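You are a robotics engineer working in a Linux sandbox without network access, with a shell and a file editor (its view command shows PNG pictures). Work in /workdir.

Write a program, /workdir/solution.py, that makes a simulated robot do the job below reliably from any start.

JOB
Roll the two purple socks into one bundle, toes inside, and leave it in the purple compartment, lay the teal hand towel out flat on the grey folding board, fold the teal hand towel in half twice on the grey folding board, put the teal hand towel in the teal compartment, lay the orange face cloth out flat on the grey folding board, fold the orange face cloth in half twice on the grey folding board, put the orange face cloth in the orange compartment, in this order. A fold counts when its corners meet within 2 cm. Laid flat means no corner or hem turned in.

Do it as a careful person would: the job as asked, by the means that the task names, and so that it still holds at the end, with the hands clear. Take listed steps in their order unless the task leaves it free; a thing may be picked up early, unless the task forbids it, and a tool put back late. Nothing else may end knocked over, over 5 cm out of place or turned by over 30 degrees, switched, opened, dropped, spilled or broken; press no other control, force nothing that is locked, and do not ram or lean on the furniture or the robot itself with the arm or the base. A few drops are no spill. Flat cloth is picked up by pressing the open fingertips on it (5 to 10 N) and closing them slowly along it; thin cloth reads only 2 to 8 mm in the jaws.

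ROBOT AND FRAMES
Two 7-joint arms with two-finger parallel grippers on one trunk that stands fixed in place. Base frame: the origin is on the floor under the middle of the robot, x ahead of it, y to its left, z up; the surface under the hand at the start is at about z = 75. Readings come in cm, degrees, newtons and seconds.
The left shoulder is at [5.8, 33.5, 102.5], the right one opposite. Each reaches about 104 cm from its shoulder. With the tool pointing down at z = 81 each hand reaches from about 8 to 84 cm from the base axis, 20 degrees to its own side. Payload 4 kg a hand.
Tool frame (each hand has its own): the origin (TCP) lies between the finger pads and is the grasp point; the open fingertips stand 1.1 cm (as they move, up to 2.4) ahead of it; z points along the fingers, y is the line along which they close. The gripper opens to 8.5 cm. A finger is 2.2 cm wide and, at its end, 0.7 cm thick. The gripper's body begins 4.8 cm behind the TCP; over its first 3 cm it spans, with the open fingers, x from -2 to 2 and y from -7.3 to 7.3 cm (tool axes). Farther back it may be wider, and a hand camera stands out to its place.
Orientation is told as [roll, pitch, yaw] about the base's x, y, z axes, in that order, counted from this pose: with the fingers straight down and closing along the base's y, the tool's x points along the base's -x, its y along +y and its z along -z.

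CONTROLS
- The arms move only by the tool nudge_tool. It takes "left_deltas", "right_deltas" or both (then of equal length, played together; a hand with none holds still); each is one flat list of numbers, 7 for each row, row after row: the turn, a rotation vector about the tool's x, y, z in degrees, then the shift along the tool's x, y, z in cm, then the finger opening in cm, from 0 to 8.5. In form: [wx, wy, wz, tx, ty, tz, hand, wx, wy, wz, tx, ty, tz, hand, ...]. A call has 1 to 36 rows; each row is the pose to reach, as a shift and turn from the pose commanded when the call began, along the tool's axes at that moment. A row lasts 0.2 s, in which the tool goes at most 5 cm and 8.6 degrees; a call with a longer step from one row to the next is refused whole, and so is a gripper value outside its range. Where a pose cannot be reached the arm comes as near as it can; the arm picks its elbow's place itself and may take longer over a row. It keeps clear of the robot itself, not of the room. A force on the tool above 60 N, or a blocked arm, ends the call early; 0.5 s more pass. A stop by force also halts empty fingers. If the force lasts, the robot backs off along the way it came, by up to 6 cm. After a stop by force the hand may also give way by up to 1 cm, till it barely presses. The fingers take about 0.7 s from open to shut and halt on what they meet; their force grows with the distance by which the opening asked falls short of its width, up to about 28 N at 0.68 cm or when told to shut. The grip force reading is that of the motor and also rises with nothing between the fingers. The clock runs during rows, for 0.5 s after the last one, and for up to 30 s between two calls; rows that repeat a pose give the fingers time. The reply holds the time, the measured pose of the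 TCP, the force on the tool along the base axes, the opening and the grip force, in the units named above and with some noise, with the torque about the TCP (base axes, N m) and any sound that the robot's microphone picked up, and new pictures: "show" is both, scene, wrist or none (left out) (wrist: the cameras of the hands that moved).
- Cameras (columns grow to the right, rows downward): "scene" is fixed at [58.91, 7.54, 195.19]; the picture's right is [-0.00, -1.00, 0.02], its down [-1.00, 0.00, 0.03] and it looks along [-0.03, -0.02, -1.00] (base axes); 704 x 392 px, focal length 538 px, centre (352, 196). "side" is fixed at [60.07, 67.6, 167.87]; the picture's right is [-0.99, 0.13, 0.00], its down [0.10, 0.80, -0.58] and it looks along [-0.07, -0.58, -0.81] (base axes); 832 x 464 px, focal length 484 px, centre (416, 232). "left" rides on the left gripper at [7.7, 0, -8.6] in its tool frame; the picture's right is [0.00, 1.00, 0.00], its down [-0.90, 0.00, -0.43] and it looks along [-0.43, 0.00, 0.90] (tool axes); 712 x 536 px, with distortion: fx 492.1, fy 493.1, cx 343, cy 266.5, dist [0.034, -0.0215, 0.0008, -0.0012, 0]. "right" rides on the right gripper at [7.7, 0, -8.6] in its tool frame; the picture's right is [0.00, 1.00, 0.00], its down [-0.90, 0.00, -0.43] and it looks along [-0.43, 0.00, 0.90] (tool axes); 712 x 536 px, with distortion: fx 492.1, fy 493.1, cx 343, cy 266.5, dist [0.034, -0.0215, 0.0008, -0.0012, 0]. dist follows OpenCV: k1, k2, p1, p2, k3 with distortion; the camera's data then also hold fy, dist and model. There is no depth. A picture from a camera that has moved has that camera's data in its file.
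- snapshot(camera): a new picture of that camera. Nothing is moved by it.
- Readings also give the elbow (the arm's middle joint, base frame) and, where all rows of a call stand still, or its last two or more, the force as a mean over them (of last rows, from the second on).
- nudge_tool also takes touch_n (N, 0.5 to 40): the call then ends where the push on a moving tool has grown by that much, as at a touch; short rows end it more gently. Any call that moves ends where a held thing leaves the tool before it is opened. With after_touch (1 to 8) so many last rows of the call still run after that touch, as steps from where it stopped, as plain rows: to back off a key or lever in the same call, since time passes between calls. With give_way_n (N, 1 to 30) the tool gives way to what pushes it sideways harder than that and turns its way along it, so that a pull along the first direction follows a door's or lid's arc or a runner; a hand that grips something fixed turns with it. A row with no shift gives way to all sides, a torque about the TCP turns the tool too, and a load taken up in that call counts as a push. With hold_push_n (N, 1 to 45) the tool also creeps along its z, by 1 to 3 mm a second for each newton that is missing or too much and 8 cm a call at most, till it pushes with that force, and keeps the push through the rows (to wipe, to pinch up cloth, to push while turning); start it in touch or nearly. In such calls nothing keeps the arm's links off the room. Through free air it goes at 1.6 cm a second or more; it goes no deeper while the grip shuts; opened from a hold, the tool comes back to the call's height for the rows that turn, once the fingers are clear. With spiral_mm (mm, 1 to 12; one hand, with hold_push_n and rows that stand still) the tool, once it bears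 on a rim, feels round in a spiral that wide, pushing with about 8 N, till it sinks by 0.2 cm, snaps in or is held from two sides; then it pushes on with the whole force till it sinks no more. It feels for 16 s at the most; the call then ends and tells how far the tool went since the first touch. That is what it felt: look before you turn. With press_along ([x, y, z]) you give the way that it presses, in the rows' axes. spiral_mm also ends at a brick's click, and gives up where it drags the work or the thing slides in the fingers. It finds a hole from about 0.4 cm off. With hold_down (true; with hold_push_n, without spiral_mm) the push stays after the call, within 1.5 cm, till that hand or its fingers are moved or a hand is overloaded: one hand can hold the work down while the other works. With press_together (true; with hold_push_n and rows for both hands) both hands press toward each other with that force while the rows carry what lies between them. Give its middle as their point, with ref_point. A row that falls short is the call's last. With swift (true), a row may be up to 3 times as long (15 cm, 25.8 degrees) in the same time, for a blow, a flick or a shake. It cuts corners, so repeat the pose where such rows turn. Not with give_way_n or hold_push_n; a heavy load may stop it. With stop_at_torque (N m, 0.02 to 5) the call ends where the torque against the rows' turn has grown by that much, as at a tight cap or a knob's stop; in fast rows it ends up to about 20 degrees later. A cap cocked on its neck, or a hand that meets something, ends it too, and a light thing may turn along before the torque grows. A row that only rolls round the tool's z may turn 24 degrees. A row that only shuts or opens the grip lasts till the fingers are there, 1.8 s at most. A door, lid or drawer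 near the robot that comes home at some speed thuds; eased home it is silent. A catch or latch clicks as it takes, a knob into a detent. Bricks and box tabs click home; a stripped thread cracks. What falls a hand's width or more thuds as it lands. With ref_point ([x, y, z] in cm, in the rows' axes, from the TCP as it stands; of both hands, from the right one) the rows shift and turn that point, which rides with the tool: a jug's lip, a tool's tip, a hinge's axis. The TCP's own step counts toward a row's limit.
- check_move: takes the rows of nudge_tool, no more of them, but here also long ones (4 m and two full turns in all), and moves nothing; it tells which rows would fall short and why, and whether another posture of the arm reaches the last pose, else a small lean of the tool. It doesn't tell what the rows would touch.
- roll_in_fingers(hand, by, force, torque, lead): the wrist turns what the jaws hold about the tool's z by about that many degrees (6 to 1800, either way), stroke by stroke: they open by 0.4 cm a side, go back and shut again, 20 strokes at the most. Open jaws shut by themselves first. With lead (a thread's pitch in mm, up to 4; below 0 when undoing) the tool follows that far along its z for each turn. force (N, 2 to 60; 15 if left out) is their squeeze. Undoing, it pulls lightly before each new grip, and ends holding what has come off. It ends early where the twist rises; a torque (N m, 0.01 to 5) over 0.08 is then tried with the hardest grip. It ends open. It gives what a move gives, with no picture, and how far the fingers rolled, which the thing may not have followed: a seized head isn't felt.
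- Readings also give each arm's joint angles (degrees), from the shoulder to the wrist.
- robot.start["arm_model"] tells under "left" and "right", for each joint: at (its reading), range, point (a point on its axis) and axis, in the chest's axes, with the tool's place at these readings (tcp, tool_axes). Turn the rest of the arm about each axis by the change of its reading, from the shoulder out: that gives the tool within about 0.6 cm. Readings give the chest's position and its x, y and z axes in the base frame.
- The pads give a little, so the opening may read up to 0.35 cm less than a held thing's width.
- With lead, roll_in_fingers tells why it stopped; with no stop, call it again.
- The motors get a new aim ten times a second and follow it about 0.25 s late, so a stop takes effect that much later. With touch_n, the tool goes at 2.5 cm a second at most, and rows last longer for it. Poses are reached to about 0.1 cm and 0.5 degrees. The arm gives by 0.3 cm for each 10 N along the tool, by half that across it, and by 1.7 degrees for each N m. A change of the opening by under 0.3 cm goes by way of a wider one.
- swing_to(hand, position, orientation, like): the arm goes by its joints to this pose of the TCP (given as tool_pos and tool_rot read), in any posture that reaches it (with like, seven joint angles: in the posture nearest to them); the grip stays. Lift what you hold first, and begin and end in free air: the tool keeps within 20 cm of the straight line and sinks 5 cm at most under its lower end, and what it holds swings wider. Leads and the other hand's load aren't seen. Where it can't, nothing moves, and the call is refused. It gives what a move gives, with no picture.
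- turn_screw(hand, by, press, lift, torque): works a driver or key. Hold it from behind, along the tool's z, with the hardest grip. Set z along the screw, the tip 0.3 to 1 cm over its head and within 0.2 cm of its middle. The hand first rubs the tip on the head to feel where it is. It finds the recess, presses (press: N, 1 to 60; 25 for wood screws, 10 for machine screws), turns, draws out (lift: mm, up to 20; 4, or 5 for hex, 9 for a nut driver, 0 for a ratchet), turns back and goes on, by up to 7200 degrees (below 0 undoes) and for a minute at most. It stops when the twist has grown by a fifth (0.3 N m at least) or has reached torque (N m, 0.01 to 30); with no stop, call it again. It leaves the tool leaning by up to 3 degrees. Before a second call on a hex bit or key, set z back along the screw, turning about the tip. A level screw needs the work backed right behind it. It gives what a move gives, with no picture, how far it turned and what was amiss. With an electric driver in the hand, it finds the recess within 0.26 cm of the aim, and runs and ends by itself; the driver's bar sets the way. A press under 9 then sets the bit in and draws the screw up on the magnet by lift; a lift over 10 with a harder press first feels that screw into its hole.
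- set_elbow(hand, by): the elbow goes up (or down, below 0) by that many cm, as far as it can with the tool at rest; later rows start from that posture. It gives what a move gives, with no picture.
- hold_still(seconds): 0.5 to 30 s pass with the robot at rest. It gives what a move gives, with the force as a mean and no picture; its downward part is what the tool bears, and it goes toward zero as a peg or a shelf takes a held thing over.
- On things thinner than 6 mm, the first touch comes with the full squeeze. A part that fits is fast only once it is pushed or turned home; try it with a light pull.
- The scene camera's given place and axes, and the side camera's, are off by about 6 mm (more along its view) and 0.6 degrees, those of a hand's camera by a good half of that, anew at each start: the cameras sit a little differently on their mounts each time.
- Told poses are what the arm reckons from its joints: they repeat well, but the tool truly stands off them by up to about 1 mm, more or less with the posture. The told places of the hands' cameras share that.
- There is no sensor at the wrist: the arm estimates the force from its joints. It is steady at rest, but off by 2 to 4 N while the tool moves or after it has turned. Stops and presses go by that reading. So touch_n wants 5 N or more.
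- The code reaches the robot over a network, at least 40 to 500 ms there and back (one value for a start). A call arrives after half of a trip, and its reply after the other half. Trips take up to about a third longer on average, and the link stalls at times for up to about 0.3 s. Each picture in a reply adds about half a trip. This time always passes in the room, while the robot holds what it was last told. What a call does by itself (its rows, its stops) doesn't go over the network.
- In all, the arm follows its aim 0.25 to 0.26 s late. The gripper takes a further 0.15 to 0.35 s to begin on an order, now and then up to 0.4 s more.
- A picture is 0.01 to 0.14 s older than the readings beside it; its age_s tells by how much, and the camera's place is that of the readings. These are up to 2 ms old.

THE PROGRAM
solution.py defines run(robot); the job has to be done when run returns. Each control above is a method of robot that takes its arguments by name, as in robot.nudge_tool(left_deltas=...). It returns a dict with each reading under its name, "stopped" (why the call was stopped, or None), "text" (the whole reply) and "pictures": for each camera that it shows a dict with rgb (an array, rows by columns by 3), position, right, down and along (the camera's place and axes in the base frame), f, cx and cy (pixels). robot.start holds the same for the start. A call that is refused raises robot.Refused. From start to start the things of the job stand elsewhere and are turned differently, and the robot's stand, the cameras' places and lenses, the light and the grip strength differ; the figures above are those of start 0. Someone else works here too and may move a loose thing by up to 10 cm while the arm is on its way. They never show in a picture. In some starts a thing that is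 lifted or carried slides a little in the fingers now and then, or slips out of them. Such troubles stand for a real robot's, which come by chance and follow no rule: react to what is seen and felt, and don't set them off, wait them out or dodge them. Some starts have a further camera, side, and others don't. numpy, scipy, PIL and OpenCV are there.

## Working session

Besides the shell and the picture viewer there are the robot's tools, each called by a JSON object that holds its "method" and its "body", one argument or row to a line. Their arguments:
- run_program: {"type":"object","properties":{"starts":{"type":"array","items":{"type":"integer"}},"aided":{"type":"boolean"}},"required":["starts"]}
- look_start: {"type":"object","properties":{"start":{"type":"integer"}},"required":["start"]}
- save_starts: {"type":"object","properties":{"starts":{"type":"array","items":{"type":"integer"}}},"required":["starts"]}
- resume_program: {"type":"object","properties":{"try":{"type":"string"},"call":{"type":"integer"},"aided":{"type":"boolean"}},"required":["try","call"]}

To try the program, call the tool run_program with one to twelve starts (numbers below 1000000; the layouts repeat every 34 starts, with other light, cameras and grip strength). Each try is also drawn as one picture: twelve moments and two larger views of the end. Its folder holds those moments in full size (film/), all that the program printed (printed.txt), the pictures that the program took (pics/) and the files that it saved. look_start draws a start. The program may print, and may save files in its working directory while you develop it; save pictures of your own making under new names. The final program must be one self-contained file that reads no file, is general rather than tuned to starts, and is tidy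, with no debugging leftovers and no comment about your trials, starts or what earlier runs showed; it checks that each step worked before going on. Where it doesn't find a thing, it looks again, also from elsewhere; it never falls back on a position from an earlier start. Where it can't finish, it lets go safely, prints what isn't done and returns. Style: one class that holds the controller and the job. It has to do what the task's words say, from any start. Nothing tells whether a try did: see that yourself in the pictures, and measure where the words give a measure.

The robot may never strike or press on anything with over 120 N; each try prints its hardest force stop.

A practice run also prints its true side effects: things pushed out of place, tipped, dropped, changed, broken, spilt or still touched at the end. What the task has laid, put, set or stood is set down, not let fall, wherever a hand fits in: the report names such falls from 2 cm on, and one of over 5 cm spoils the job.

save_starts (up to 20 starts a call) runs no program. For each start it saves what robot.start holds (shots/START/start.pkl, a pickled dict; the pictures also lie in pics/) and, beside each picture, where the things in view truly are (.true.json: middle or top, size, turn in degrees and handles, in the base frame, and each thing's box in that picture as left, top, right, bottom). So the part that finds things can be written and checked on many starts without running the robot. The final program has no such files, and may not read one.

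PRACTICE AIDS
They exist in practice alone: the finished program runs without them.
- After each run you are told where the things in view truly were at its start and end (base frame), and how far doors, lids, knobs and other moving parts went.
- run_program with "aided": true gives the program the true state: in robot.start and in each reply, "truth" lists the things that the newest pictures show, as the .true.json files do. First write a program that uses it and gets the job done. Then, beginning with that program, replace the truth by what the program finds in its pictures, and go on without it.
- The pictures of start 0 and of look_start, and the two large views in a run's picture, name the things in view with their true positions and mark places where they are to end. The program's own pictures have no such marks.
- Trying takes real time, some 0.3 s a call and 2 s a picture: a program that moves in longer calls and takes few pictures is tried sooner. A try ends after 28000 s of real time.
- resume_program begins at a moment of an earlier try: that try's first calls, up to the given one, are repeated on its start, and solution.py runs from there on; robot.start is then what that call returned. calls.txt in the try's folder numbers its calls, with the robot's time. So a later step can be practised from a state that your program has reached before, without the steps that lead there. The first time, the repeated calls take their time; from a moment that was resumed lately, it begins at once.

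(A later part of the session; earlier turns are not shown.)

```bash
cd /workdir/dev; ls -la; cat build.sh; cat a_head.py b_arm.py
```

```text
total 301584
drwxr-xr-x 3 agent agent      4096 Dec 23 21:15 .
drwxr-xr-x 8 agent agent      4096 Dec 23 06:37 ..
-rw-r--r-- 1 agent agent      6011 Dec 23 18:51 a_head.py
-rw-r--r-- 1 agent agent       836 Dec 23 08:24 ana.py
-rw-r--r-- 1 agent agent      1113 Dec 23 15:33 ana10.py
-rw-r--r-- 1 agent agent      1113 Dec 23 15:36 ana11.py
-rw-r--r-- 1 agent agent      1024 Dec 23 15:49 ana12.py
-rw-r--r-- 1 agent agent      1933 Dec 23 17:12 ana13.py
-rw-r--r-- 1 agent agent      1251 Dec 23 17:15 ana14.py
-rw-r--r-- 1 agent agent      1211 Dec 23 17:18 ana15.py
-rw-r--r-- 1 agent agent      2529 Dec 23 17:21 ana16.py
-rw-r--r-- 1 agent agent      2630 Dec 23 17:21 ana17.py
-rw-r--r-- 1 agent agent      1086 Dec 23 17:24 ana18.py
-rw-r--r-- 1 agent agent      1281 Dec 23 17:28 ana19.py
-rw-r--r-- 1 agent agent      1602 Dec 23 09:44 ana2.py
-rw-r--r-- 1 agent agent      1225 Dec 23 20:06 ana20.py
-rw-r--r-- 1 agent agent      1217 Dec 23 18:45 ana21.py
-rw-r--r-- 1 agent agent      1209 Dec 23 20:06 ana22.py
-rw-r--r-- 1 agent agent      1308 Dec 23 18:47 ana23.py
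-rw-r--r-- 1 agent agent      1187 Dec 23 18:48 ana24.py
-rw-r--r-- 1 agent agent       923 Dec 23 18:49 ana25.py
-rw-r--r-- 1 agent agent       708 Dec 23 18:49 ana26.py
-rw-r--r-- 1 agent agent       586 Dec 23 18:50 ana27.py
-rw-r--r-- 1 agent agent      1307 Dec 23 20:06 ana28.py
-rw-r--r-- 1 agent agent      1597 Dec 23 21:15 ana29.py
-rw-r--r-- 1 agent agent      2489 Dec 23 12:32 ana3.py
-rw-r--r-- 1 agent agent       725 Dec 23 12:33 ana4.py
-rw-r--r-- 1 agent agent       608 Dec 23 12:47 ana5.py
-rw-r--r-- 1 agent agent      2548 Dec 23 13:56 ana6.py
-rw-r--r-- 1 agent agent      1953 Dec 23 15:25 ana7.py
-rw-r--r-- 1 agent agent      1082 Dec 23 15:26 ana8.py
-rw-r--r-- 1 agent agent      1636 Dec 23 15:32 ana9.py
-rw-r--r-- 1 agent agent     10477 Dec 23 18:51 b_arm.py
-rwxr-xr-x 1 agent agent       158 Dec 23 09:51 build.sh
-rw-r--r-- 1 agent agent     15918 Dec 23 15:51 c_see.py
-rw-r--r-- 1 agent agent       970 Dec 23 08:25 crop.py
-rw-r--r-- 1 agent agent      1189 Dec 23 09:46 crop2.py
-rw-r--r-- 1 agent agent      1249 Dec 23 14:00 crop3.py
-rw-r--r-- 1 agent agent  15513341 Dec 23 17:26 crops.pkl
-rw-r--r-- 1 agent agent      7738 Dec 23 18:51 d_socks.py
-rw-r--r-- 1 agent agent      7420 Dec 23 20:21 dev.py
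-rw-r--r-- 1 agent agent      5822 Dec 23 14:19 e10.py
-rw-r--r-- 1 agent agent      1764 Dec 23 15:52 e11.py
-rw-r--r-- 1 agent agent      1821 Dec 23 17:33 e12.py
-rw-r--r-- 1 agent agent      1795 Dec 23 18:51 e13.py
-rw-r--r-- 1 agent agent      1708 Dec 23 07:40 e5.py
-rw-r--r-- 1 agent agent      3181 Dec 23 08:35 e6.py
-rw-r--r-- 1 agent agent      2073 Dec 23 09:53 e7.py
-rw-r--r-- 1 agent agent      2140 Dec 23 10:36 e8.py
-rw-r--r-- 1 agent agent     11723 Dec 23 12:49 e9.py
-rw-r--r-- 1 agent agent     13394 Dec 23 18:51 e_cloth.py
-rw-r--r-- 1 agent agent       279 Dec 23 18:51 ed.py
-rw-r--r-- 1 agent agent     13491 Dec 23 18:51 f_fold.py
-rw-r--r-- 1 agent agent     10908 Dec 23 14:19 f_fold_old.txt
-rw-r--r-- 1 agent agent      3765 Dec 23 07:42 fake.py
-rw-r--r-- 1 agent agent      1667 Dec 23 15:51 g_job.py
-rw-r--r-- 1 agent agent     64229 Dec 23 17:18 looks.pkl
-rw-r--r-- 1 agent agent      1085 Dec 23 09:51 mk_table.py
-rw-r--r-- 1 agent agent       701 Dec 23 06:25 mont.py
drwxr-xr-x 5 agent agent      4096 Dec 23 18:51 old
-rw-r--r-- 1 agent agent       795 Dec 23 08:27 pinches.py
-rw-r--r-- 1 agent agent      1047 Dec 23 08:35 plans.py
-rw-r--r-- 1 agent agent       967 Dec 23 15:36 plot.py
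-rw-r--r-- 1 agent agent      1069 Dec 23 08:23 sheet.py
-rw-r--r-- 1 agent agent      1413 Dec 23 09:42 sheet2.py
-rw-r--r-- 1 agent agent       950 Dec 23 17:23 show_pk.py
-rw-r--r-- 1 agent agent      1079 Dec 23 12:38 show_top.py
-rw-r--r-- 1 agent agent      1174 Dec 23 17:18 show_top2.py
-rw-r--r-- 1 agent agent 292709519 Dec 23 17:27 small.pkl
-rw-r--r-- 1 agent agent     12203 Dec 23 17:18 strokes.pkl
-rw-r--r-- 1 agent agent      1575 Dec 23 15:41 t_bin.py
-rw-r--r-- 1 agent agent      1590 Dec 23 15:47 t_bin2.py
-rw-r--r-- 1 agent agent      1221 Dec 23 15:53 t_bin3.py
-rw-r--r-- 1 agent agent      1391 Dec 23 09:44 t_choice.py
-rw-r--r-- 1 agent agent      1777 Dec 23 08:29 t_corner.py
-rw-r--r-- 1 agent agent      1312 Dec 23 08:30 t_corner2.py
-rw-r--r-- 1 agent agent      1050 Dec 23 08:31 t_corner3.py
-rw-r--r-- 1 agent agent      1035 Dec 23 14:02 t_end.py
-rw-r--r-- 1 agent agent      1002 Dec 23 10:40 t_fake.py
-rw-r--r-- 1 agent agent       916 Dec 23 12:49 t_fake2.py
-rw-r--r-- 1 agent agent       933 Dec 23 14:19 t_fake3.py
-rw-r--r-- 1 agent agent      1537 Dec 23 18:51 t_fake4.py
-rw-r--r-- 1 agent agent      1889 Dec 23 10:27 t_fit.py
-rw-r--r-- 1 agent agent      1892 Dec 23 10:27 t_fit2.py
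-rw-r--r-- 1 agent agent      3788 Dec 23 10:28 t_fit3.py
-rw-r--r-- 1 agent agent       914 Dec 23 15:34 t_half.py
-rw-r--r-- 1 agent agent      1093 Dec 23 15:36 t_half2.py
-rw-r--r-- 1 agent agent      1649 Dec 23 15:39 t_half3.py
-rw-r--r-- 1 agent agent      1091 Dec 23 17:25 t_lean.py
-rw-r--r-- 1 agent agent      1547 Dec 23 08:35 t_pair.py
-rw-r--r-- 1 agent agent       870 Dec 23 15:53 t_reach.py
-rw-r--r-- 1 agent agent      1410 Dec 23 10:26 t_set.py
-rw-r--r-- 1 agent agent       657 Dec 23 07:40 t_spot.py
-rw-r--r-- 1 agent agent      1161 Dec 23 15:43 t_stack.py
-rw-r--r-- 1 agent agent      2046 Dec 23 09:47 t_top.py
-rw-r--r-- 1 agent agent      1112 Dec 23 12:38 t_top2.py
-rw-r--r-- 1 agent agent      1280 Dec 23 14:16 t_top3.py
-rw-r--r-- 1 agent agent       731 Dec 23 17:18 t_top4.py
-rw-r--r-- 1 agent agent      1355 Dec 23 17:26 t_top5.py
-rw-r--r-- 1 agent agent      2339 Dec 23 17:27 t_top6.py
-rw-r--r-- 1 agent agent      3042 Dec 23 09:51 table.py
-rw-r--r-- 1 agent agent       427 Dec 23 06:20 truth.py
-rwxr-xr-x 1 agent agent       191 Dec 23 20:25 v.sh
-rw-r--r-- 1 agent agent      2437 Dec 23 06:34 v1.py
-rw-r--r-- 1 agent agent      1434 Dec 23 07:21 v2.py
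-rw-r--r-- 1 agent agent      4340 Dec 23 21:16 x0.py
-rw-r--r-- 1 agent agent       294 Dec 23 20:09 x1.py
-rw-r--r-- 1 agent agent      4065 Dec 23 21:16 x2.py
-rw-r--r-- 1 agent agent        20 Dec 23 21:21 xw.py
#!/bin/bash
cd /workdir/dev; cat a_head.py b_arm.py c_see.py d_socks.py e_cloth.py f_fold.py $( [ -f g_job.py ] && echo g_job.py ) dev.py $@ > ../solution.py
"""Roll a pair of socks, fold two cloths and sort all three into their compartments.

All places are in the folding board's frame: the origin on the middle of its top,
u away from the robot, v to the left, z up, in cm.
"""
import re
from collections import namedtuple

import cv2
import numpy as np
from scipy import ndimage, optimize
from scipy.spatial.transform import Rotation

HANDS = ('left', 'right')
SIDE = {'left': 1, 'right': -1}
OPEN = 8.5
UP = np.array([0.0, 0.0, 1.0])
DOWN = np.diag([-1.0, 1.0, -1.0])
CAMERA = np.array([7.7, 0.0, -8.6])
CAMERA_AIM = np.array([-0.43, 0.0, 0.903])
POSTURE = (0, 35, -20, 80, 0, 70)

MAT = (18.5, 21.45)
BACK = 19.6
FLOOR = -0.7
CLOTH_SIZE = {'teal': (39.5, 24.5), 'orange': (24.5, 24.5)}
TINT = {'purple': (0.21, 0.34), 'teal': (-0.44, -0.05), 'orange': (0.41, -0.55)}
PALER = {'purple': 0.5, 'teal': 0.36, 'orange': 0.6}
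GAP_LIMITS = (1.5, 1.5, 1.6, 1.6, 1.7, 1.7, 1.8, 1.9, 2.0, 2.0)
HAND_HULL = ((0, 5.0, -6, 1.5), (0, -5.0, -6, 1.5), (7.7, 0, -9, 3.5), (0, 0, -14, 5.0), (0, 0, -31, 6.5))

CELL = 0.1
U, V = np.meshgrid(np.arange(24, -26, -CELL), np.arange(64, -64, -CELL), indexing='ij')
GRID = np.stack([U, V, 0 * U], -1)
ON_MAT = (np.abs(U) < MAT[0] - 0.6) & (np.abs(V) < MAT[1] - 0.6)
AT_BOARD = (np.abs(U) < MAT[0] + 5.5) & (np.abs(V) < MAT[1] + 3)


Grip = namedtuple('Grip', 'tip axes width closing', defaults=[None])


class GaveUp(Exception):
    pass


def vec(*values):
    return np.array(values, float)


def at(point, z):
    return vec(point[0], point[1], z)


def length(v):
    return float(np.linalg.norm(v))


def unit(v):
    return v / max(length(v), 1e-9)


def way(degrees):
    return vec(np.cos(np.radians(degrees)), np.sin(np.radians(degrees)), 0)


def heading(v):
    return float(np.degrees(np.arctan2(v[1], v[0])))


def wrap(degrees, around=0.0, period=360.0):
    return (degrees - around + period / 2) % period - period / 2 + around


def turn(axis, degrees):
    return Rotation.from_rotvec(unit(axis) * np.radians(degrees)).as_matrix()


def tilt(toward, degrees):
    """The turn that makes downward fingers point toward a heading."""
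    return turn(way(toward - 90), degrees)


def attitude(yaw, lean=0.0, toward=0.0):
    return tilt(toward, lean) @ turn(UP, yaw) @ DOWN


def angle_between(a, b):
    return float(np.degrees(Rotation.from_matrix(a.T @ b).magnitude()))


def tip_ahead(opening):
    return 2.4 - 1.3 * (opening / OPEN) ** 2


def over(tip, axes, opening):
    """The TCP that puts the fingertips' middle over tip and their lowest edge at its height."""
    low = 1.0 * abs(axes[2, 0]) + (opening / 2 + 0.6) * abs(axes[2, 1])
    return tip + low * UP - tip_ahead(opening) * axes[:, 2]


def edge_grip(point, inward, upright, depth, thickness, steepest):
    """A grip with one finger on the board beside the cloth's edge at point and the other on the cloth, depth farther in.

    That finger stays in its place and clamps the layers; the hand leans so that the first one keeps to the board.
    """
    widths = np.linspace(depth + 0.9, thickness, max(7, round(1.6 * depth)))
    leans = [tilt(heading(inward), min(np.degrees(np.arcsin(thickness / (w + 0.7))), steepest)) for w in widths]
    tips = [depth * inward - w / 2 * lean @ inward for w, lean in zip(widths, leans)]
    places = [tip - (tip_ahead(w) + tip_ahead(widths[0])) / 2 * lean @ upright[:, 2] for tip, w, lean in zip(tips, widths, leans)]
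    closing = [(place - places[0], lean @ leans[0].T, w) for place, lean, w in zip(places, leans, widths)]
    return Grip(at(point + tips[0], 0.25), leans[0] @ upright, widths[0], closing[1:] + [(*closing[-1][:2], 0)])


def cell(points):
    """The plan's rows and columns at these points."""
    return tuple(np.clip(np.round((GRID[0, 0, k] - points[..., k]) / CELL).astype(int), 0, U.shape[k] - 1) for k in (0, 1))


def disc(radius):
    size = 2 * round(radius / CELL) + 1
    return cv2.getStructuringElement(cv2.MORPH_ELLIPSE, (size, size))


def morph(mask, how, radius):
    return cv2.morphologyEx(mask.astype('u1'), how, disc(radius)) > 0


def area(mask):
    return float(mask.sum()) * CELL ** 2


def blobs(mask, least):
    """The mask's connected parts of at least that area, holes filled, the largest first."""
    labels, count = ndimage.label(mask)
    sizes = np.bincount(labels.ravel(), minlength=count + 1)[1:] * CELL ** 2
    return [ndimage.binary_fill_holes(labels == k + 1) for k in np.argsort(-sizes) if sizes[k] >= least]


def resample(line, step):
    run = np.r_[0, np.cumsum(np.linalg.norm(np.diff(line, axis=0), axis=1))]
    return np.stack([np.interp(np.arange(0, run[-1], step), run, column) for column in line.T], -1)


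def outline(mask):
    """The mask's rim, anticlockwise, one point a millimetre."""
    rim = max(cv2.findContours(mask.astype('u1'), cv2.RETR_EXTERNAL, cv2.CHAIN_APPROX_NONE)[0], key=len)[:, 0]
    rim = ndimage.gaussian_filter1d(GRID[rim[:, 1], rim[:, 0]], 1.5, axis=0, mode='wrap')
    rim = resample(np.vstack([rim, rim[:1]]), 0.1)
    return rim if np.cross(rim, np.roll(rim, -1, 0))[:, 2].sum() > 0 else rim[::-1]


def box(mask):
    """The corners of a roughly oblong mask: near left, near right, far right, far left."""
    rim = outline(mask)
    yaw = wrap(cv2.minAreaRect(rim[:, :2].astype('f4'))[2], 0, 90)
    return np.array([rim[np.argmax(rim @ way(yaw + a))] + 0.15 * way(yaw + a) for a in (135, 225, 315, 45)])


def within(corners, margin):
    """The part of the plan that lies inside an oblong, by that margin."""
    sides = zip(corners, np.roll(corners, -1, 0))
    return np.min([(GRID - a) @ unit(np.cross(UP, b - a)) for a, b in sides], 0) > margin


def facing(corners, k):
    """The two directions in which an oblong's near corner k faces: toward the robot and to the side."""
    return np.array([unit(corners[:2].sum(0) - corners[2:].sum(0)), unit(corners[[k, 3 - k]].sum(0) - corners[[1 - k, 2 + k]].sum(0))])


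def widest(points):
    return float(np.linalg.norm(points[:, None] - points, axis=-1).max())



class Job:
    def __init__(self, robot):
        self.robot = robot
        self.state = dict(robot.start)
        self.grip = {hand: OPEN for hand in HANDS}
        self.origin, self.axes = np.zeros(3), np.eye(3)
        self.mount = {hand: np.zeros(6) for hand in HANDS}
        self.white = {}
        self.bins = {}
        self.last_held, self.missed = [], []
        self.alarmed = False

    # Arms

    def pos(self, hand):
        return self.axes.T @ (vec(*self.state[hand + '_tool_pos']) - self.origin)

    def rot(self, hand):
        told = Rotation.from_euler('xyz', self.state[hand + '_tool_rot'], degrees=True)
        return self.axes.T @ told.as_matrix() @ DOWN

    def tip(self, hand):
        return self.pos(hand) + tip_ahead(self.grip[hand]) * self.rot(hand)[:, 2]

    def holds(self, hand):
        return self.grip[hand] == 0 and self.state[hand + '_opening'] > 0.09

    def local(self, *point):
        return self.axes.T @ (vec(*point) - self.origin)

    def shoulder(self, hand):
        return self.local(6.0, 33.5 * SIDE[hand], 102.5)

    def nearer_hand(self, *points):
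        return min(HANDS, key=lambda hand: max(length(p - self.shoulder(hand)) for p in points))

    def wrist_yaw(self, hand, yaw, period=360.0):
        """The yaw that equals this one and lies in the middle of what the wrist can turn."""
        middle = 150 if period == 360 else 75
        return wrap(yaw, middle * SIDE[hand] - heading(self.axes[:, 0]), period)

    def reaches(self, hand, point, axes):
        """Whether the arm gets there: elbow up, wrist neither straight nor at its stop, hand clear of the wall."""
        if any(point[0] + axes[0] @ ball[:3] + ball[3] > BACK for ball in HAND_HULL):
            return False
        arm = point - 31.0 * axes[:, 2] - self.shoulder(hand)
        span = length(arm)
        if not 30 < span < 72.3 or length(arm - 42 * UP) < 37:
            return False
        along = arm / span
        rise = unit(UP - along * along[2])
        bend = np.arccos((span ** 2 + 31.4 ** 2 - 42.1 ** 2) / (2 * span * 31.4))
        forearm = along * np.cos(bend) - rise * np.sin(bend)
        beneath = -along * np.sin(bend) - rise * np.cos(bend)
        return forearm @ axes[:, 2] > -0.3 and beneath @ axes[:, 2] > 0.2

    def fit(self, hand, tip, axes, opening=0.0):
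        """A pose with the fingertips at tip, leaning only as far from axes as the arm's reach demands."""
        outward = heading(tip - self.shoulder(hand))
        for lean in range(0, 70, 2):
            leans = [turn(axes[:, 1], s * lean) for s in (1, -1)] + [tilt(outward, s * max(lean - 14, 0)) for s in (1, -1)]
            for option in leans:
                pose = over(tip, option @ axes, opening), option @ axes
                if self.reaches(hand, *pose):
                    return pose
        axes = tilt(outward, 50) @ axes
        return over(tip, axes, opening), axes

    def call(self, name, **args):
        reply = getattr(self.robot, name)(**args)
        self.state.update(reply, pictures=reply.get('pictures') or {})
        return reply

    def move(self, paths, step=4.6, spin=8.2, show=None, retries=3, **options):
        """Take the hands through their waypoints (position, axes, opening; None or nothing keeps one)."""
        now = {h: (self.pos(h), self.rot(h), self.grip[h]) for h in paths}
        base, rows = dict(now), {h: [] for h in paths}
        for k in range(max(map(len, paths.values()))):
            goal, count = {}, 1
            for h, path in paths.items():
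                given = (tuple(path[k]) if k < len(path) else ()) + (None,) * 3
                goal[h] = tuple(old if new is None else new for old, new in zip(now[h], given))
                count = max(count, length(goal[h][0] - now[h][0]) / step, angle_between(now[h][1], goal[h][1]) / spin)
            count = int(np.ceil(count - 1e-6))
            for h in paths:
                (p0, r0, g0), (p1, r1, g1) = now[h], goal[h]
                swing = Rotation.from_matrix(r0.T @ r1).as_rotvec()
                for f in np.arange(1, count + 1) / count:
                    rows[h].append((p0 + f * (p1 - p0), r0 @ Rotation.from_rotvec(f * swing).as_matrix(), g0 + f * (g1 - g0)))
            now = goal
        total, first = len(next(iter(rows.values()))), 0
        while first < total:
            last = first + 1
            while last < min(total, first + 36) and all(angle_between(base[h][1], rows[h][last][1]) < 170 for h in paths):
                last += 1
            args = dict(options, show=show) if show and last == total else dict(options)
            for h in paths:
                p0, r0, _ = base[h]
                flat = []
                for p, r, g in rows[h][first:last]:
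                    flat += [*Rotation.from_matrix(r0.T @ r).as_rotvec(degrees=True), *(r0.T @ (p - p0)), np.clip(g, 0, OPEN)]
                args[h + '_deltas'] = [round(float(x), 4) for x in flat]
                base[h] = rows[h][last - 1]
                self.grip[h] = base[h][2]
            try:
                stopped = self.call('nudge_tool', **args)['stopped']
            except self.robot.Refused:
                self.call('hold_still', seconds=0.5)
                return False
            if stopped:
                row = re.search(r'row (\d+)', stopped)
                done = min(first + int(row.group(1)), last) - 1 if row else first
                for h in paths:
                    self.grip[h] = rows[h][done][2]
                if 'left the tool' not in stopped or not retries:
                    return False
                rest = {h: rows[h][done:] for h in paths}
                if 'hold_push_n' in options:
                    rest = {h: [(at(p, self.pos(h)[2]), r, g) for p, r, g in rest[h]] for h in paths}
                return self.move(rest, step * 1.02, spin * 1.02, show, retries - 1, **options)
            if any(length(self.pos(h) - base[h][0]) > 2.5 for h in paths):
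                return False
            first = last
        return True

    def swing(self, hand, point, axes):
        """Go by the joints to a pose, in the posture that leaves the arm the most room."""
        world = self.axes @ axes
        yaw = wrap(heading(world[:, 1]) - 90, 150 * SIDE[hand])
        try:
            self.call('swing_to', hand=hand, position=(self.axes @ point + self.origin).tolist(),
                      orientation=Rotation.from_matrix(world @ DOWN).as_euler('xyz', degrees=True).tolist(),
                      like=[*POSTURE, 150 - yaw * SIDE[hand]])
        except self.robot.Refused:
            return False
        return True

    def wound_up(self, hand):
        joints = self.state[hand + '_joint angles']
        yaw = wrap(heading((self.axes @ self.rot(hand))[:, 1]) - 90, 150 * SIDE[hand])
        return (abs(joints[2] - POSTURE[2]) > 55 or abs(joints[4]) > 80 or joints[5] < 0
                or abs(joints[6] + yaw * SIDE[hand] - 150) > 130)

    def travel(self, poses, clear=11.0, show=None):
        """Bring empty hands to these poses (position, axes, opening), passing well above the table."""
        paths = {}
        for h, (point, axes, opening) in poses.items():
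            here, held = self.pos(h), self.rot(h)
            start, end = at(here, max(here[2], clear)), at(point, max(point[2], clear))
            yaws = [self.wrist_yaw(h, heading(r[:, 1]) - 90) for r in (held, axes)]
            half = (yaws[1] - yaws[0]) / 2
            one, other = turn(UP, half) @ held, turn(UP, -half) @ axes
            upright = Rotation.from_matrix([one, other]).mean().as_matrix()
            aim = unit(held[:, 2] + axes[:, 2])
            normal = np.cross(upright[:, 2], aim)
            midway = turn(normal + 1e-9, np.degrees(np.arcsin(min(length(normal), 1)))) @ upright
            paths[h] = [(start,), ((start + end) / 2, midway, opening), (end, axes), (point,), ()]
        arrived = self.move(paths, step=9, spin=17, swift=True, show=show)
        astray = [h for h in poses if self.wound_up(h) or length(self.pos(h) - poses[h][0]) > 1
                  or angle_between(self.rot(h), poses[h][1]) > 4]
        if astray or not arrived:
            for h in astray:
                if self.pos(h)[2] < clear + 4:
                    self.move({h: [(at(self.pos(h), clear + 4),)]})
                self.swing(h, at(poses[h][0], max(poses[h][0][2], clear + 4)), poses[h][1])
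            arrived = self.move({h: [poses[h], ()] for h in poses}, show=show)
        return arrived

    def pinch(self, grips, watch=None, push=7.5):
        """Press the open fingertips on cloth and close them; whether each hand then holds some.

        With watch (colour, mask) it first looks whether the thing still lies as it was seen, unless it has just been seen anew.
        """
        poses = {h: self.fit(h, grip.tip, grip.axes, grip.width) for h, grip in grips.items()}
        watch = None if self.alarmed else watch
        if not self.travel({h: (p + 7 * UP, r, grips[h].width) for h, (p, r) in poses.items()}, show='wrist' if watch else None):
            return False
        self.alarmed = bool(watch) and self.moved(list(grips), *watch)
        if self.alarmed:
            return False
        if not self.move({h: [(p + 2 * UP,), (p + 0.9 * UP,), (p + 0.3 * UP,)] for h, (p, r) in poses.items()}, step=3):
            return False
        paths = {}
        for h, grip in grips.items():
            closing = grip.closing or [(0.35 * f * poses[h][1][:, 0], np.eye(3), (1 - f) * grip.width) for f in np.arange(1, 8) / 7]
            paths[h] = [()] * 4 + [(self.pos(h) + shift, lean @ self.rot(h), width) for shift, lean, width in closing] + [()] * 2
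        if self.stage == 'stow':
            self.move({h: [()] * 4 for h in grips}, hold_push_n=push)
            self.note('pressed')
            paths = {h: [(self.pos(h) + shift, lean @ self.rot(h), width) for shift, lean, width in grips[h].closing] + [()] * 2 for h in grips}
        self.move(paths, hold_push_n=push, show='wrist')
        return all(self.holds(h) for h in grips)

    def let_go(self, hands, width=3.0, shift=0 * UP, away=0 * UP):
        """Open while shifting, slide off and rise."""
        paths = {}
        for h in hands:
            p = self.pos(h) + shift
            paths[h] = [(p - shift / 2, None, width / 2), (p, None, width), (), (), (p + away + 0.6 * UP,), (p + 1.2 * away + 3 * UP,),
                        (p + 1.2 * away + 6 * UP,)]
        self.move(paths, step=3)
```

```bash
cd /workdir/dev; cat c_see.py d_socks.py
```

```text
    # Pictures

    def camera(self, name, corrected=True):
        """A camera's last picture with its place and axes (right, down, along) in the board's frame."""
        picture = self.state['pictures'][name]
        axes = self.axes.T @ np.stack([picture[k] for k in ('right', 'down', 'along')], 1)
        place = self.local(*picture['position'])
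        if corrected and name in self.mount:
            place, axes = self.remounted(place, axes, self.mount[name])
        return picture, place, axes

    @staticmethod
    def remounted(place, axes, error):
        return place + axes @ error[:3], axes @ Rotation.from_rotvec(error[3:], degrees=True).as_matrix()

    def sample(self, name, points, corrected=True):
        """What a camera shows at these points: log colour, and how steeply each is seen (0 where it isn't)."""
        picture, place, axes = self.camera(name, corrected)
        rays = (points - place).astype('f4')
        x, y, depth = np.moveaxis(rays @ axes.astype('f4'), -1, 0)
        x, y = (np.clip(k / np.maximum(depth, 1e-3), -3, 3) for k in (x, y))
        r2 = x * x + y * y
        seen = (depth > 1) & (r2 < 2.5)
        if name in HANDS:
            seen &= (y < 0.09) | (np.abs(x) < 0.27) & (self.grip[name] > 8)
        if 'dist' in picture:
            k1, k2, p1, p2, k3 = map(float, picture['dist'])
            q = 1 + r2 * (k1 + r2 * (k2 + r2 * k3))
            x, y = x * q + 2 * p1 * x * y + p2 * (r2 + 2 * x * x), y * q + p1 * (r2 + 2 * y * y) + 2 * p2 * x * y
        col, row = picture['cx'] + picture['f'] * x, picture['cy'] + picture.get('fy', picture['f']) * y
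        height, width = picture['rgb'].shape[:2]
        seen &= (col > 1) & (col < width - 2) & (row > 1) & (row < height - 2)
        smooth = cv2.GaussianBlur(picture['rgb'].astype('f4'), (0, 0), 0.7)
        colour = np.log(cv2.remap(smooth, col.astype('f4'), row.astype('f4'), cv2.INTER_LINEAR) + 4)
        return colour - self.white.get(name, 0), seen * -rays[..., 2] / np.linalg.norm(rays, axis=-1)

    def chart(self, cameras, z, anew=True):
        """Join the cameras' last pictures into one plan of the table at height z, with the mat's grey as zero."""
        if anew:
            self.plan, self.steep, self.crease = np.zeros(GRID.shape, 'f4'), np.zeros(U.shape, 'f4'), np.zeros(U.shape, 'f4')
        for name in cameras:
            colour, steep = self.sample(name, GRID + z * UP)
            better, both = steep > self.steep, (np.minimum(steep, self.steep) > 0.7)
            if area(both) > 50:
                colour += np.median(self.plan[both] - colour[both])
            self.plan[better] = colour[better]
            self.crease[better] = ndimage.gaussian_gradient_magnitude(colour.mean(-1), 1.0)[better] / CELL
            self.steep = np.maximum(self.steep, steep)
        self.seen = self.steep > 0

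    def tints(self):
        r, g, b = np.moveaxis(cv2.GaussianBlur(self.plan, (0, 0), 0.8), -1, 0)
        return r - g, b - g, g

    def coloured(self, colour):
        """Where the plan shows the colour of the socks or of one of the cloths."""
        red, blue, light = self.tints()
        if colour == 'purple':
            mask = (red + blue > 0.3) & (red > 0.05) & (blue > 0.12)
        elif colour == 'orange':
            mask = (red - blue > np.where(ON_MAT, 0.5, 0.8)) & (red > 0.2)
        else:
            mask = (red < -0.2) & (blue > -0.25)
        mask = morph(mask & self.seen & (light > -2.2), cv2.MORPH_OPEN, 0.15)
        if colour == 'teal' and mask.any():
            total, weight = (cv2.blur(k.astype('f4'), (41, 41)) for k in (light * mask, mask))
            mask |= morph(mask, cv2.MORPH_CLOSE, 1.5) & (light > total / (weight + 1e-6) + 0.12)
        return mask

    def eye(self, hand, target, height):
        """A pose from which the hand's camera looks at target, from straight above if the arm reaches."""
        target, yaw = at(target, 0), 90 * SIDE[hand]
        outward = heading(target - self.shoulder(hand))
        for lean in sorted(range(-30, 66, 3), key=abs):
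            axes = tilt(outward, lean) @ attitude(yaw, 25.5, -yaw)
            point = target - axes @ (height * CAMERA_AIM + CAMERA)
            if self.reaches(hand, point, axes):
                break
        return point, axes, OPEN

    def park(self, hand):
        return self.eye(hand, vec(np.clip(self.local(52, 0, 0)[0], -12, 0), 33 * SIDE[hand]), 38)

    def look(self, z, targets=(vec(-2, 18), vec(-2, -18)), height=39.0):
        """Chart the board with both hands' cameras."""
        self.travel({h: self.eye(h, target, height) for h, target in zip(HANDS, targets)}, show='wrist')
        self.need_pictures(HANDS)
        self.chart(HANDS, z)

    def look_at(self, hand, target, z, height=36.0, anew=True):
        """Chart a place with one hand's camera; the other hand makes room."""
        poses = {h: self.eye(h, target, height) if h == hand else self.park(h) for h in HANDS}
        self.travel(poses, show='wrist')
        self.need_pictures([hand])
        self.chart([hand], z, anew)

    def need_pictures(self, cameras):
        pictures = dict(self.state.get('pictures') or {})
        for name in cameras:
            if name not in pictures:
                pictures.update(self.call('snapshot', camera=name)['pictures'])
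        self.state['pictures'] = pictures

    def moved(self, hands, colour, mask):
        """Whether the hands' cameras show a thing to lie otherwise than in mask."""
        self.need_pictures(hands)
        self.chart(hands, 0.6)
        near = np.zeros(U.shape, bool)
        for h in hands:
            near |= np.linalg.norm(GRID - at(self.tip(h), 0), axis=-1) < 8
        return area(morph((self.coloured(colour) != mask) & near & self.seen, cv2.MORPH_OPEN, 0.8)) > 6

    # Finding the board and the compartments

    def survey(self):
        for hand in HANDS:
            if self.wound_up(hand):
                self.swing(hand, self.pos(hand), self.rot(hand))
        self.state['pictures'] = self.robot.start['pictures']
        if not self.spot_board():
            for hand in HANDS:
                self.swing(hand, vec(38, 48 * SIDE[hand], 108), attitude(45 * SIDE[hand]))
            self.state['pictures'] = {}
            self.need_pictures(self.robot.start['pictures'])
            if not self.spot_board():
                raise GaveUp('the folding board was not found')
        self.touch_board()
        self.calibrate()

    def spot_board(self):
        """Find roughly, by the fixed cameras, a grey oblong with purple on it and wood round it."""
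        x, y = np.meshgrid(np.arange(0, 130, 0.5), np.arange(-110, 130, 0.5), indexing='ij')
        fixed = [name for name in self.state['pictures'] if name not in HANDS]
        warm, purple = np.zeros(x.shape, 'f4'), np.zeros(x.shape, 'f4')
        for name in fixed:
            colour, steep = self.sample(name, np.stack([x, y, 0 * x + 76], -1))
            r, g, b = np.moveaxis(colour, -1, 0)
            warm += (r - b > 0.2) * (steep > 0) / len(fixed)
            purple += (r + b - 2 * g > 0.3) * (b > g) * (steep > 0) / len(fixed)
        best = (0.0,)
        dx, dy = np.meshgrid(*[np.arange(-32, 32.1, 0.5)] * 2, indexing='ij')
        for yaw in range(-88, 90, 2):
            c, s, _ = way(yaw)
            out = np.maximum(np.abs(dx * c + dy * s) - MAT[0], np.abs(dy * c - dx * s) - MAT[1]) + 0.5
            ring, brim, inside = ((k / k.sum()).astype('f4') for k in ((out > 0) & (out < 2.5), (out <= 0) & (out > -2.5), out <= 0))
            score = cv2.filter2D(warm, -1, ring - brim - inside) + cv2.filter2D(purple, -1, inside)
            k = np.unravel_index(np.argmax(score), score.shape)
            best = max(best, (float(score[k]), x[k], y[k], yaw))
        self.spot_score = best[0]
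        if best[0] < 0.45:
            return False
        self.origin, self.axes = vec(best[1], best[2], 76), turn(UP, best[3])
        for name in fixed:
            self.balance(name)
        self.chart(fixed[:1], 0)
        return True

    def balance(self, name):
        """Take the colour in which a camera shows the mat as its white."""
        self.white.pop(name, None)
        colour, steep = self.sample(name, GRID[::5, ::5])
        r, g, b = np.moveaxis(colour, -1, 0)
        grey = ON_MAT[::5, ::5] & (steep > 0) & (np.abs(r + b - 2 * g) < 0.15) & (r - b < 0.15) & (g > 4)
        if grey.sum() > 50:
            self.white[name] = np.median(colour[grey], 0)

    def touch_board(self):
        """Feel the board's height on a bare spot."""
        bare = ndimage.distance_transform_edt(ON_MAT & ~self.coloured('purple')) * CELL
        hand = self.nearer_hand(0 * UP)
        spot = GRID.reshape(-1, 3)[np.argmax(np.minimum(bare, 5) - 0.01 * np.linalg.norm(GRID - self.shoulder(hand), axis=-1))]
        point, axes = self.fit(hand, spot + 2.5 * UP, attitude(90 * SIDE[hand]))
        self.travel({h: (point + 2 * UP, axes, 0) if h == hand else self.park(h) for h in HANDS})
        self.move({hand: [(point,), (), ()]})
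        if not self.move({hand: [(point - 6 * UP,)]}, step=0.3, touch_n=7):
            self.move({hand: [()] * 4}, hold_push_n=5)
            self.origin[2] += (self.pos(hand) - over(0 * UP, self.rot(hand), 0))[2]

    def mat_edges(self, hand):
        """Rays, in the camera's axes, to the mat's edges: for each edge its normal and the rays."""
        _, place, axes = self.camera(hand, False)
        across, found = np.arange(-3, 3.01, 0.05), []
        for k in range(4):
            normal, along = way(90 * k), way(90 * k + 90)
            feet = MAT[k % 2] * normal + np.arange(3 - MAT[1 - k % 2], MAT[1 - k % 2] - 3, 0.5)[:, None] * along
            colour, steep = self.sample(hand, feet[:, None] + across[:, None] * normal, False)
            warmth = ndimage.gaussian_filter1d(colour[..., 0] - colour[..., 2], 1.0, axis=1)
            points = []
            for foot, profile, seen in zip(feet, warmth, steep > 0):
                i = np.argmax(profile > 0.28)
                if 12 < i < len(across) - 8 and seen[i - 12:i + 8].all() and np.abs(profile[i - 12:i - 6]).max() < 0.1:
                    points.append(foot + np.interp(0.28, profile[i - 1:i + 1], across[i - 1:i + 1]) * normal)
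            if len(points) > 8:
                found.append((hand, place, axes, k, (np.array(points) - place) @ axes))
        return found

    def calibrate(self):
        """Fit the board's place and the mounting errors of the hands' cameras to the mat's edges in several views."""
        edges = []
        for view in range(3):
            if view == 0:
                poses = {h: self.eye(h, vec(-2, 16 * SIDE[h]), 39) for h in HANDS}
            else:
                poses = {h: (*self.fit(h, vec((-1, -12)[view - 1], 17 * SIDE[h], 18), attitude((180, 20)[view - 1] * SIDE[h]), OPEN), OPEN)
                         for h in HANDS}
            self.travel(poses, show='wrist')
            self.need_pictures(HANDS)
            for h in HANDS:
                if view == 0:
                    self.balance(h)
                edges += self.mat_edges(h)
        if len({edge[3] for edge in edges}) < 4:
            raise GaveUp('the edges of the folding board were not found')

        def misfit(x):
            parts = [np.r_[8 * (x[3:5] - MAT), x[5:]] * 0.28]
            for hand, place, axes, k, rays in edges:
                place, axes = self.remounted(place, axes, x[5:11] if hand == 'left' else x[11:])
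                rays = rays @ axes.T
                hits = place - rays * place[2] / rays[:, 2:]
                parts.append((hits - at(x, 0)) @ way(90 * k + x[2]) - x[3 + k % 2])
            return np.concatenate(parts)

        self.fitted = optimize.least_squares(misfit, np.r_[0, 0, 0, MAT, np.zeros(12)], loss='soft_l1', f_scale=0.08)
        x = self.fitted.x
        self.mount = {'left': x[5:11], 'right': x[11:]}
        self.origin, self.axes = self.origin + self.axes @ at(x, 0), self.axes @ turn(UP, x[2])

    def compartments(self):
        """The floors of the three compartments in the plan, by colour."""
        red, blue, light = self.tints()
        floors = {'purple': (red + blue > 0.35) & (blue > 0.15), 'teal': (red < -0.3) & (blue > -0.25),
                  'orange': (red - blue > 1.0)}
        found = {}
        for colour, mask in floors.items():
            for part in blobs(morph(mask & self.seen & ~AT_BOARD, cv2.MORPH_OPEN, 0.5), 100):
                _, size, _ = cv2.minAreaRect(outline(part)[:, :2].astype('f4'))
                if area(part) > 0.8 * size[0] * size[1]:
                    found.setdefault(colour, []).append(box(part))
        return found

    def find_sorter(self):
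        """Find the three compartments that lie side by side: by a fixed camera or a hand's, then from close by."""
        def side_by_side():
            found = self.compartments()
            for purple in found.get('purple', []):
                near = {c: min(found[c], key=lambda k: length(k.mean(0) - purple.mean(0))) for c in found}
                if len(near) == 3 and all(length(k.mean(0) - purple.mean(0)) < 24 for k in near.values()):
                    return near
            return None

        self.need_pictures(['scene'])
        self.balance('scene')
        self.chart(['scene'], FLOOR)
        rough = side_by_side()
        places = [(np.min(list(rough.values()), (0, 1)) + np.max(list(rough.values()), (0, 1))) / 2] if rough else []
        for place in places + [vec(0, -42, 0), vec(0, 42, 0)]:
            hand = self.nearer_hand(place)
            for u in (-8.5, 8.5):
                self.look_at(hand, place + vec(u, 2 * SIDE[hand], 0), FLOOR, 40, anew=u < 0)
            self.bins = side_by_side() or rough
            if self.bins:
                return
        raise GaveUp('the compartments were not found')

    def check_sorter(self, colour):
        """Look whether an empty compartment still stands where it was found; if not, find the sorter anew."""
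        self.view_compartment(colour)
        floor = within(self.bins[colour], 0.8) & self.seen
        if area(floor & self.coloured(colour)) < 0.9 * area(floor):
            self.find_sorter()

    def view_compartment(self, colour):
        middle = self.bins[colour].mean(0)
        hand = self.nearer_hand(middle)
        corner = self.bins[colour][HANDS.index(hand)]
        self.look_at(hand, vec(middle[0] - 1.5, corner[1] - 6 * SIDE[hand], 0), FLOOR + 1.5, 40)

    def contents(self, colour):
        """The mask of the thing in the compartment of its own colour, which is paler than the floor; or None."""
        red, blue, light = self.tints()
        depth = np.dstack([red, blue]) @ TINT[colour] / length(TINT[colour]) ** 2
        pale, inside = light - 1.5 * depth, within(self.bins[colour], 0.3) & self.seen
        if area(inside) < 100:
            return None
        parts = blobs(morph(inside & (pale > np.percentile(pale[inside], 75) - PALER[colour]), cv2.MORPH_OPEN, 0.35), 30)
        return parts[0] if parts and 0.6 < np.median(depth[parts[0]]) < 1.15 else None

    def loose(self, colour):
        """Where the plan shows the socks or a cloth, leaving out their compartment's floor and the things beyond it."""
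        sorter = np.mean(list(self.bins.values()), (0, 1))
        mask = self.coloured(colour) & ~within(self.bins[colour], -1.0) & (V * np.sign(sorter[1]) < abs(sorter[1]) + 17)
        contents = self.contents(colour)
        return mask if contents is None else morph(mask | contents, cv2.MORPH_CLOSE, 0.8)

    def search(self, colour, places):
        """Look at these places in turn; gives the middle of the socks or the cloth where they show, or None."""
        for place in places:
            self.look_at(self.nearer_hand(place), place, 0.5, 40)
            parts = blobs(self.loose(colour), 40)
            if parts:
                return GRID[parts[0]].mean(0)
        return None

    # Socks

    @staticmethod
    def sock_ends(mask):
        """The toe and the cuff of a sock: for each the middle of the end and the direction into the sock."""
        points, ends = GRID[mask][::3], []
        end = points.mean(0)
        for _ in range(2):
            end = points[np.argmax(np.linalg.norm(points - end, axis=1))]
            near = points[np.linalg.norm(points - end, axis=1) < 17]
            inward = unit(near.mean(0) - end)
            for _ in range(5):
                depth = (near - end) @ inward
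                first, second = (near[np.argsort(np.abs(depth - k))[:800]].mean(0) for k in (6, 12))
                inward = unit(second - first)
            depth = (near - first) @ inward
            ends.append((np.sum(depth < depth.min() + 2), first + depth.min() * inward, inward))
        return [end[1:] for end in sorted(ends, key=lambda end: end[0])]

    def stack_socks(self):
        """Lay the farther sock on the nearer one; gives the toe end and the heading of the foot."""
        lower, moves = None, []
        for _ in range(8):
            self.look(0.3)
            socks = blobs(self.coloured('purple') & AT_BOARD, 120)
            if len(socks) > 1:
                lower, upper = sorted(socks[:2], key=lambda mask: U[mask].mean())
                carry, moves = GRID[lower].mean(0) - GRID[upper].mean(0), []
                for source, goal, depth in zip(self.sock_ends(upper), self.sock_ends(lower), (5.5, 2.5)):
                    aside = 2.6 * np.sign(np.cross(source[1], carry)[2])
                    places = [end + depth * inward + aside * np.cross(UP, inward) for end, inward in (source, goal)]
                    moves.append((*places, heading(source[1]), wrap(heading(goal[1]) - heading(source[1]))))
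                self.carry_sock(dict(zip(HANDS, sorted(moves, key=lambda move: -move[0][1]))))
            elif socks:
                astray = socks[0] * (0 if lower is None else ndimage.distance_transform_edt(~lower) * CELL)
                if astray.max() < 4.5:
                    toe, _ = self.sock_ends(socks[0])
                    return toe[0], heading(toe[1])
                farthest = GRID.reshape(-1, 3)[np.argmax(astray)]
                spot = GRID[socks[0] & (np.linalg.norm(GRID - farthest, axis=-1) < 4)].mean(0)
                _, goal, along, _ = min(moves, key=lambda move: length(move[1] - spot))
                goal = goal if length(goal - spot) < 20 else min(GRID[lower][::20], key=lambda p: length(p - spot))
                self.carry_sock({self.nearer_hand(spot, goal): (spot, goal, along, 0)})
        raise GaveUp('the socks could not be laid on each other')

    def carry_sock(self, moves):
        """Pinch a sock and lay it elsewhere; moves: for each hand the spot, its goal, the sock's heading and its turn."""
        grips = {h: Grip(at(spot, 0.3), attitude(self.wrist_yaw(h, along + 90, 180)), 2.5) for h, (spot, _, along, _) in moves.items()}
        if self.pinch(grips, ('purple', self.coloured('purple'))):
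            paths = {}
            for h, (_, goal, _, twist) in moves.items():
                axes = turn(UP, twist) @ grips[h].axes
                paths[h] = [(self.pos(h) + 4 * UP,), self.fit(h, at(goal, 4.2), axes), self.fit(h, at(goal, 1.0), axes)]
            self.move(paths, step=2.5)
        self.let_go(moves)

    def roll_socks(self, rear, course):
        """Turn the toe end over and over toward the cuffs; gives the bundle's place and the heading of the last turn."""
        hand = 'left' if way(course)[1] > 0 else 'right'
        anchor, turns = vec(np.clip(self.local(56, 0, 0)[0], -9, -4), -6 * SIDE[hand], 0), 0

        def square(course, lean=0.0):
            return attitude(course + 90 * SIDE[hand], lean, course + 180)

        for _ in range(14):
            view = at(rear + 4 * way(course) + 1.5 * way(course + 90 * SIDE[hand]), 15)
            self.travel({h: (*self.fit(h, view, square(course)), OPEN) if h == hand else self.park(h) for h in HANDS}, show='wrist')
            self.need_pictures([hand])
            self.chart([hand], 0.8)
            socks = blobs(self.coloured('purple') & AT_BOARD, 20)
            if not socks:
                self.look(0.8)
                socks = blobs(self.coloured('purple') & AT_BOARD, 20)
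                if not socks:
                    break
            points, ahead, across = GRID[socks[0]], way(course), way(course + 90)
            near = points[np.linalg.norm(points - rear, axis=1) < 6 + max(6, np.linalg.norm(points - rear, axis=1).min())] - rear
            depth = near @ ahead
            rear = rear + np.percentile(depth, 1) * ahead + (near[depth < np.percentile(depth, 1) + 3] @ across).mean() * across
            reach, width = 4.5 + 0.5 * turns, min(4.5 + 0.4 * turns, 7.5)
            hinge = rear + reach * ahead
            onward = (np.abs(np.linalg.norm(points - hinge, axis=1) - 7) < 1) & ((points - hinge) @ ahead > 2)
            if np.percentile((points - rear) @ ahead, 99) < reach + 4:
                return points.mean(0), course
            bend = np.clip(wrap(heading(points[onward].mean(0) - hinge) - course), -25, 25) if onward.sum() > 100 else 0.0
            if not self.pinch({hand: Grip(rear + (width / 2 - 1) * ahead, square(course), width)}, push=6):
                self.let_go([hand])
                continue
            back = -np.clip((hinge - anchor) @ ahead, 0, reach) * ahead if abs(course) < 80 else 0 * UP
            held, hinge, onto = self.tip(hand) + back, hinge + back, way(course + bend)
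            self.move({hand: [(self.pos(hand) + back + 1.2 * UP,),
                              self.fit(hand, at(0.6 * held + 0.4 * hinge, 0.6 * reach), square(course)),
                              self.fit(hand, at(hinge + 0.5 * onto, reach - 0.5), square(course + bend / 2, 8)),
                              self.fit(hand, at(hinge + (reach - 2) * onto, 0.5 + 0.3 * turns), square(course + bend, 15)), ()]}, step=2)
            self.let_go([hand], self.state[hand + '_opening'] + 2, 0.25 * UP, 3 * onto)
            rear, course, turns = hinge, course + bend, turns + 1
        raise GaveUp('the socks could not be rolled up')

    def stow_socks(self, place, course):
        """Carry the bundle to its compartment and set it down on its loose end."""
        self.check_sorter('purple')
        goal = self.bins['purple'].mean(0)
        hand = self.nearer_hand(place, goal)
        for _ in range(5):
            self.look_at(hand, place, 2.0, 32)
            parts = blobs(self.loose('purple'), 20)
            if not parts:
                place = self.search('purple', [goal / 2, vec(0, 0, 0), -goal / 2])
                if place is None:
                    break
                continue
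            place, yaw = GRID[parts[0]].mean(0), self.wrist_yaw(hand, course + 90, 180)
            if area(parts[0]) > 230:
                raise GaveUp('the socks do not lie in one bundle')
            if not self.pinch({hand: Grip(at(place, 0.3), attitude(yaw), OPEN)}, push=5):
                self.let_go([hand], OPEN)
                continue
            twist = wrap(90 - course, 0, 180)
            axes, trail = attitude(yaw + twist), way(course + twist)
            self.move({hand: [(self.pos(hand) + 8 * UP,), self.fit(hand, at(goal + 4 * trail, 8), axes),
                              self.fit(hand, at(goal + 2.5 * trail, 3.5), axes), self.fit(hand, at(goal, FLOOR + 0.9), axes), ()]}, step=3)
            self.let_go([hand], 7.0)
            self.view_compartment('purple')
            bundle = self.contents('purple')
            if bundle is not None and area(bundle) > 60:
                return
        raise GaveUp('the sock bundle could not be put in its compartment')
```

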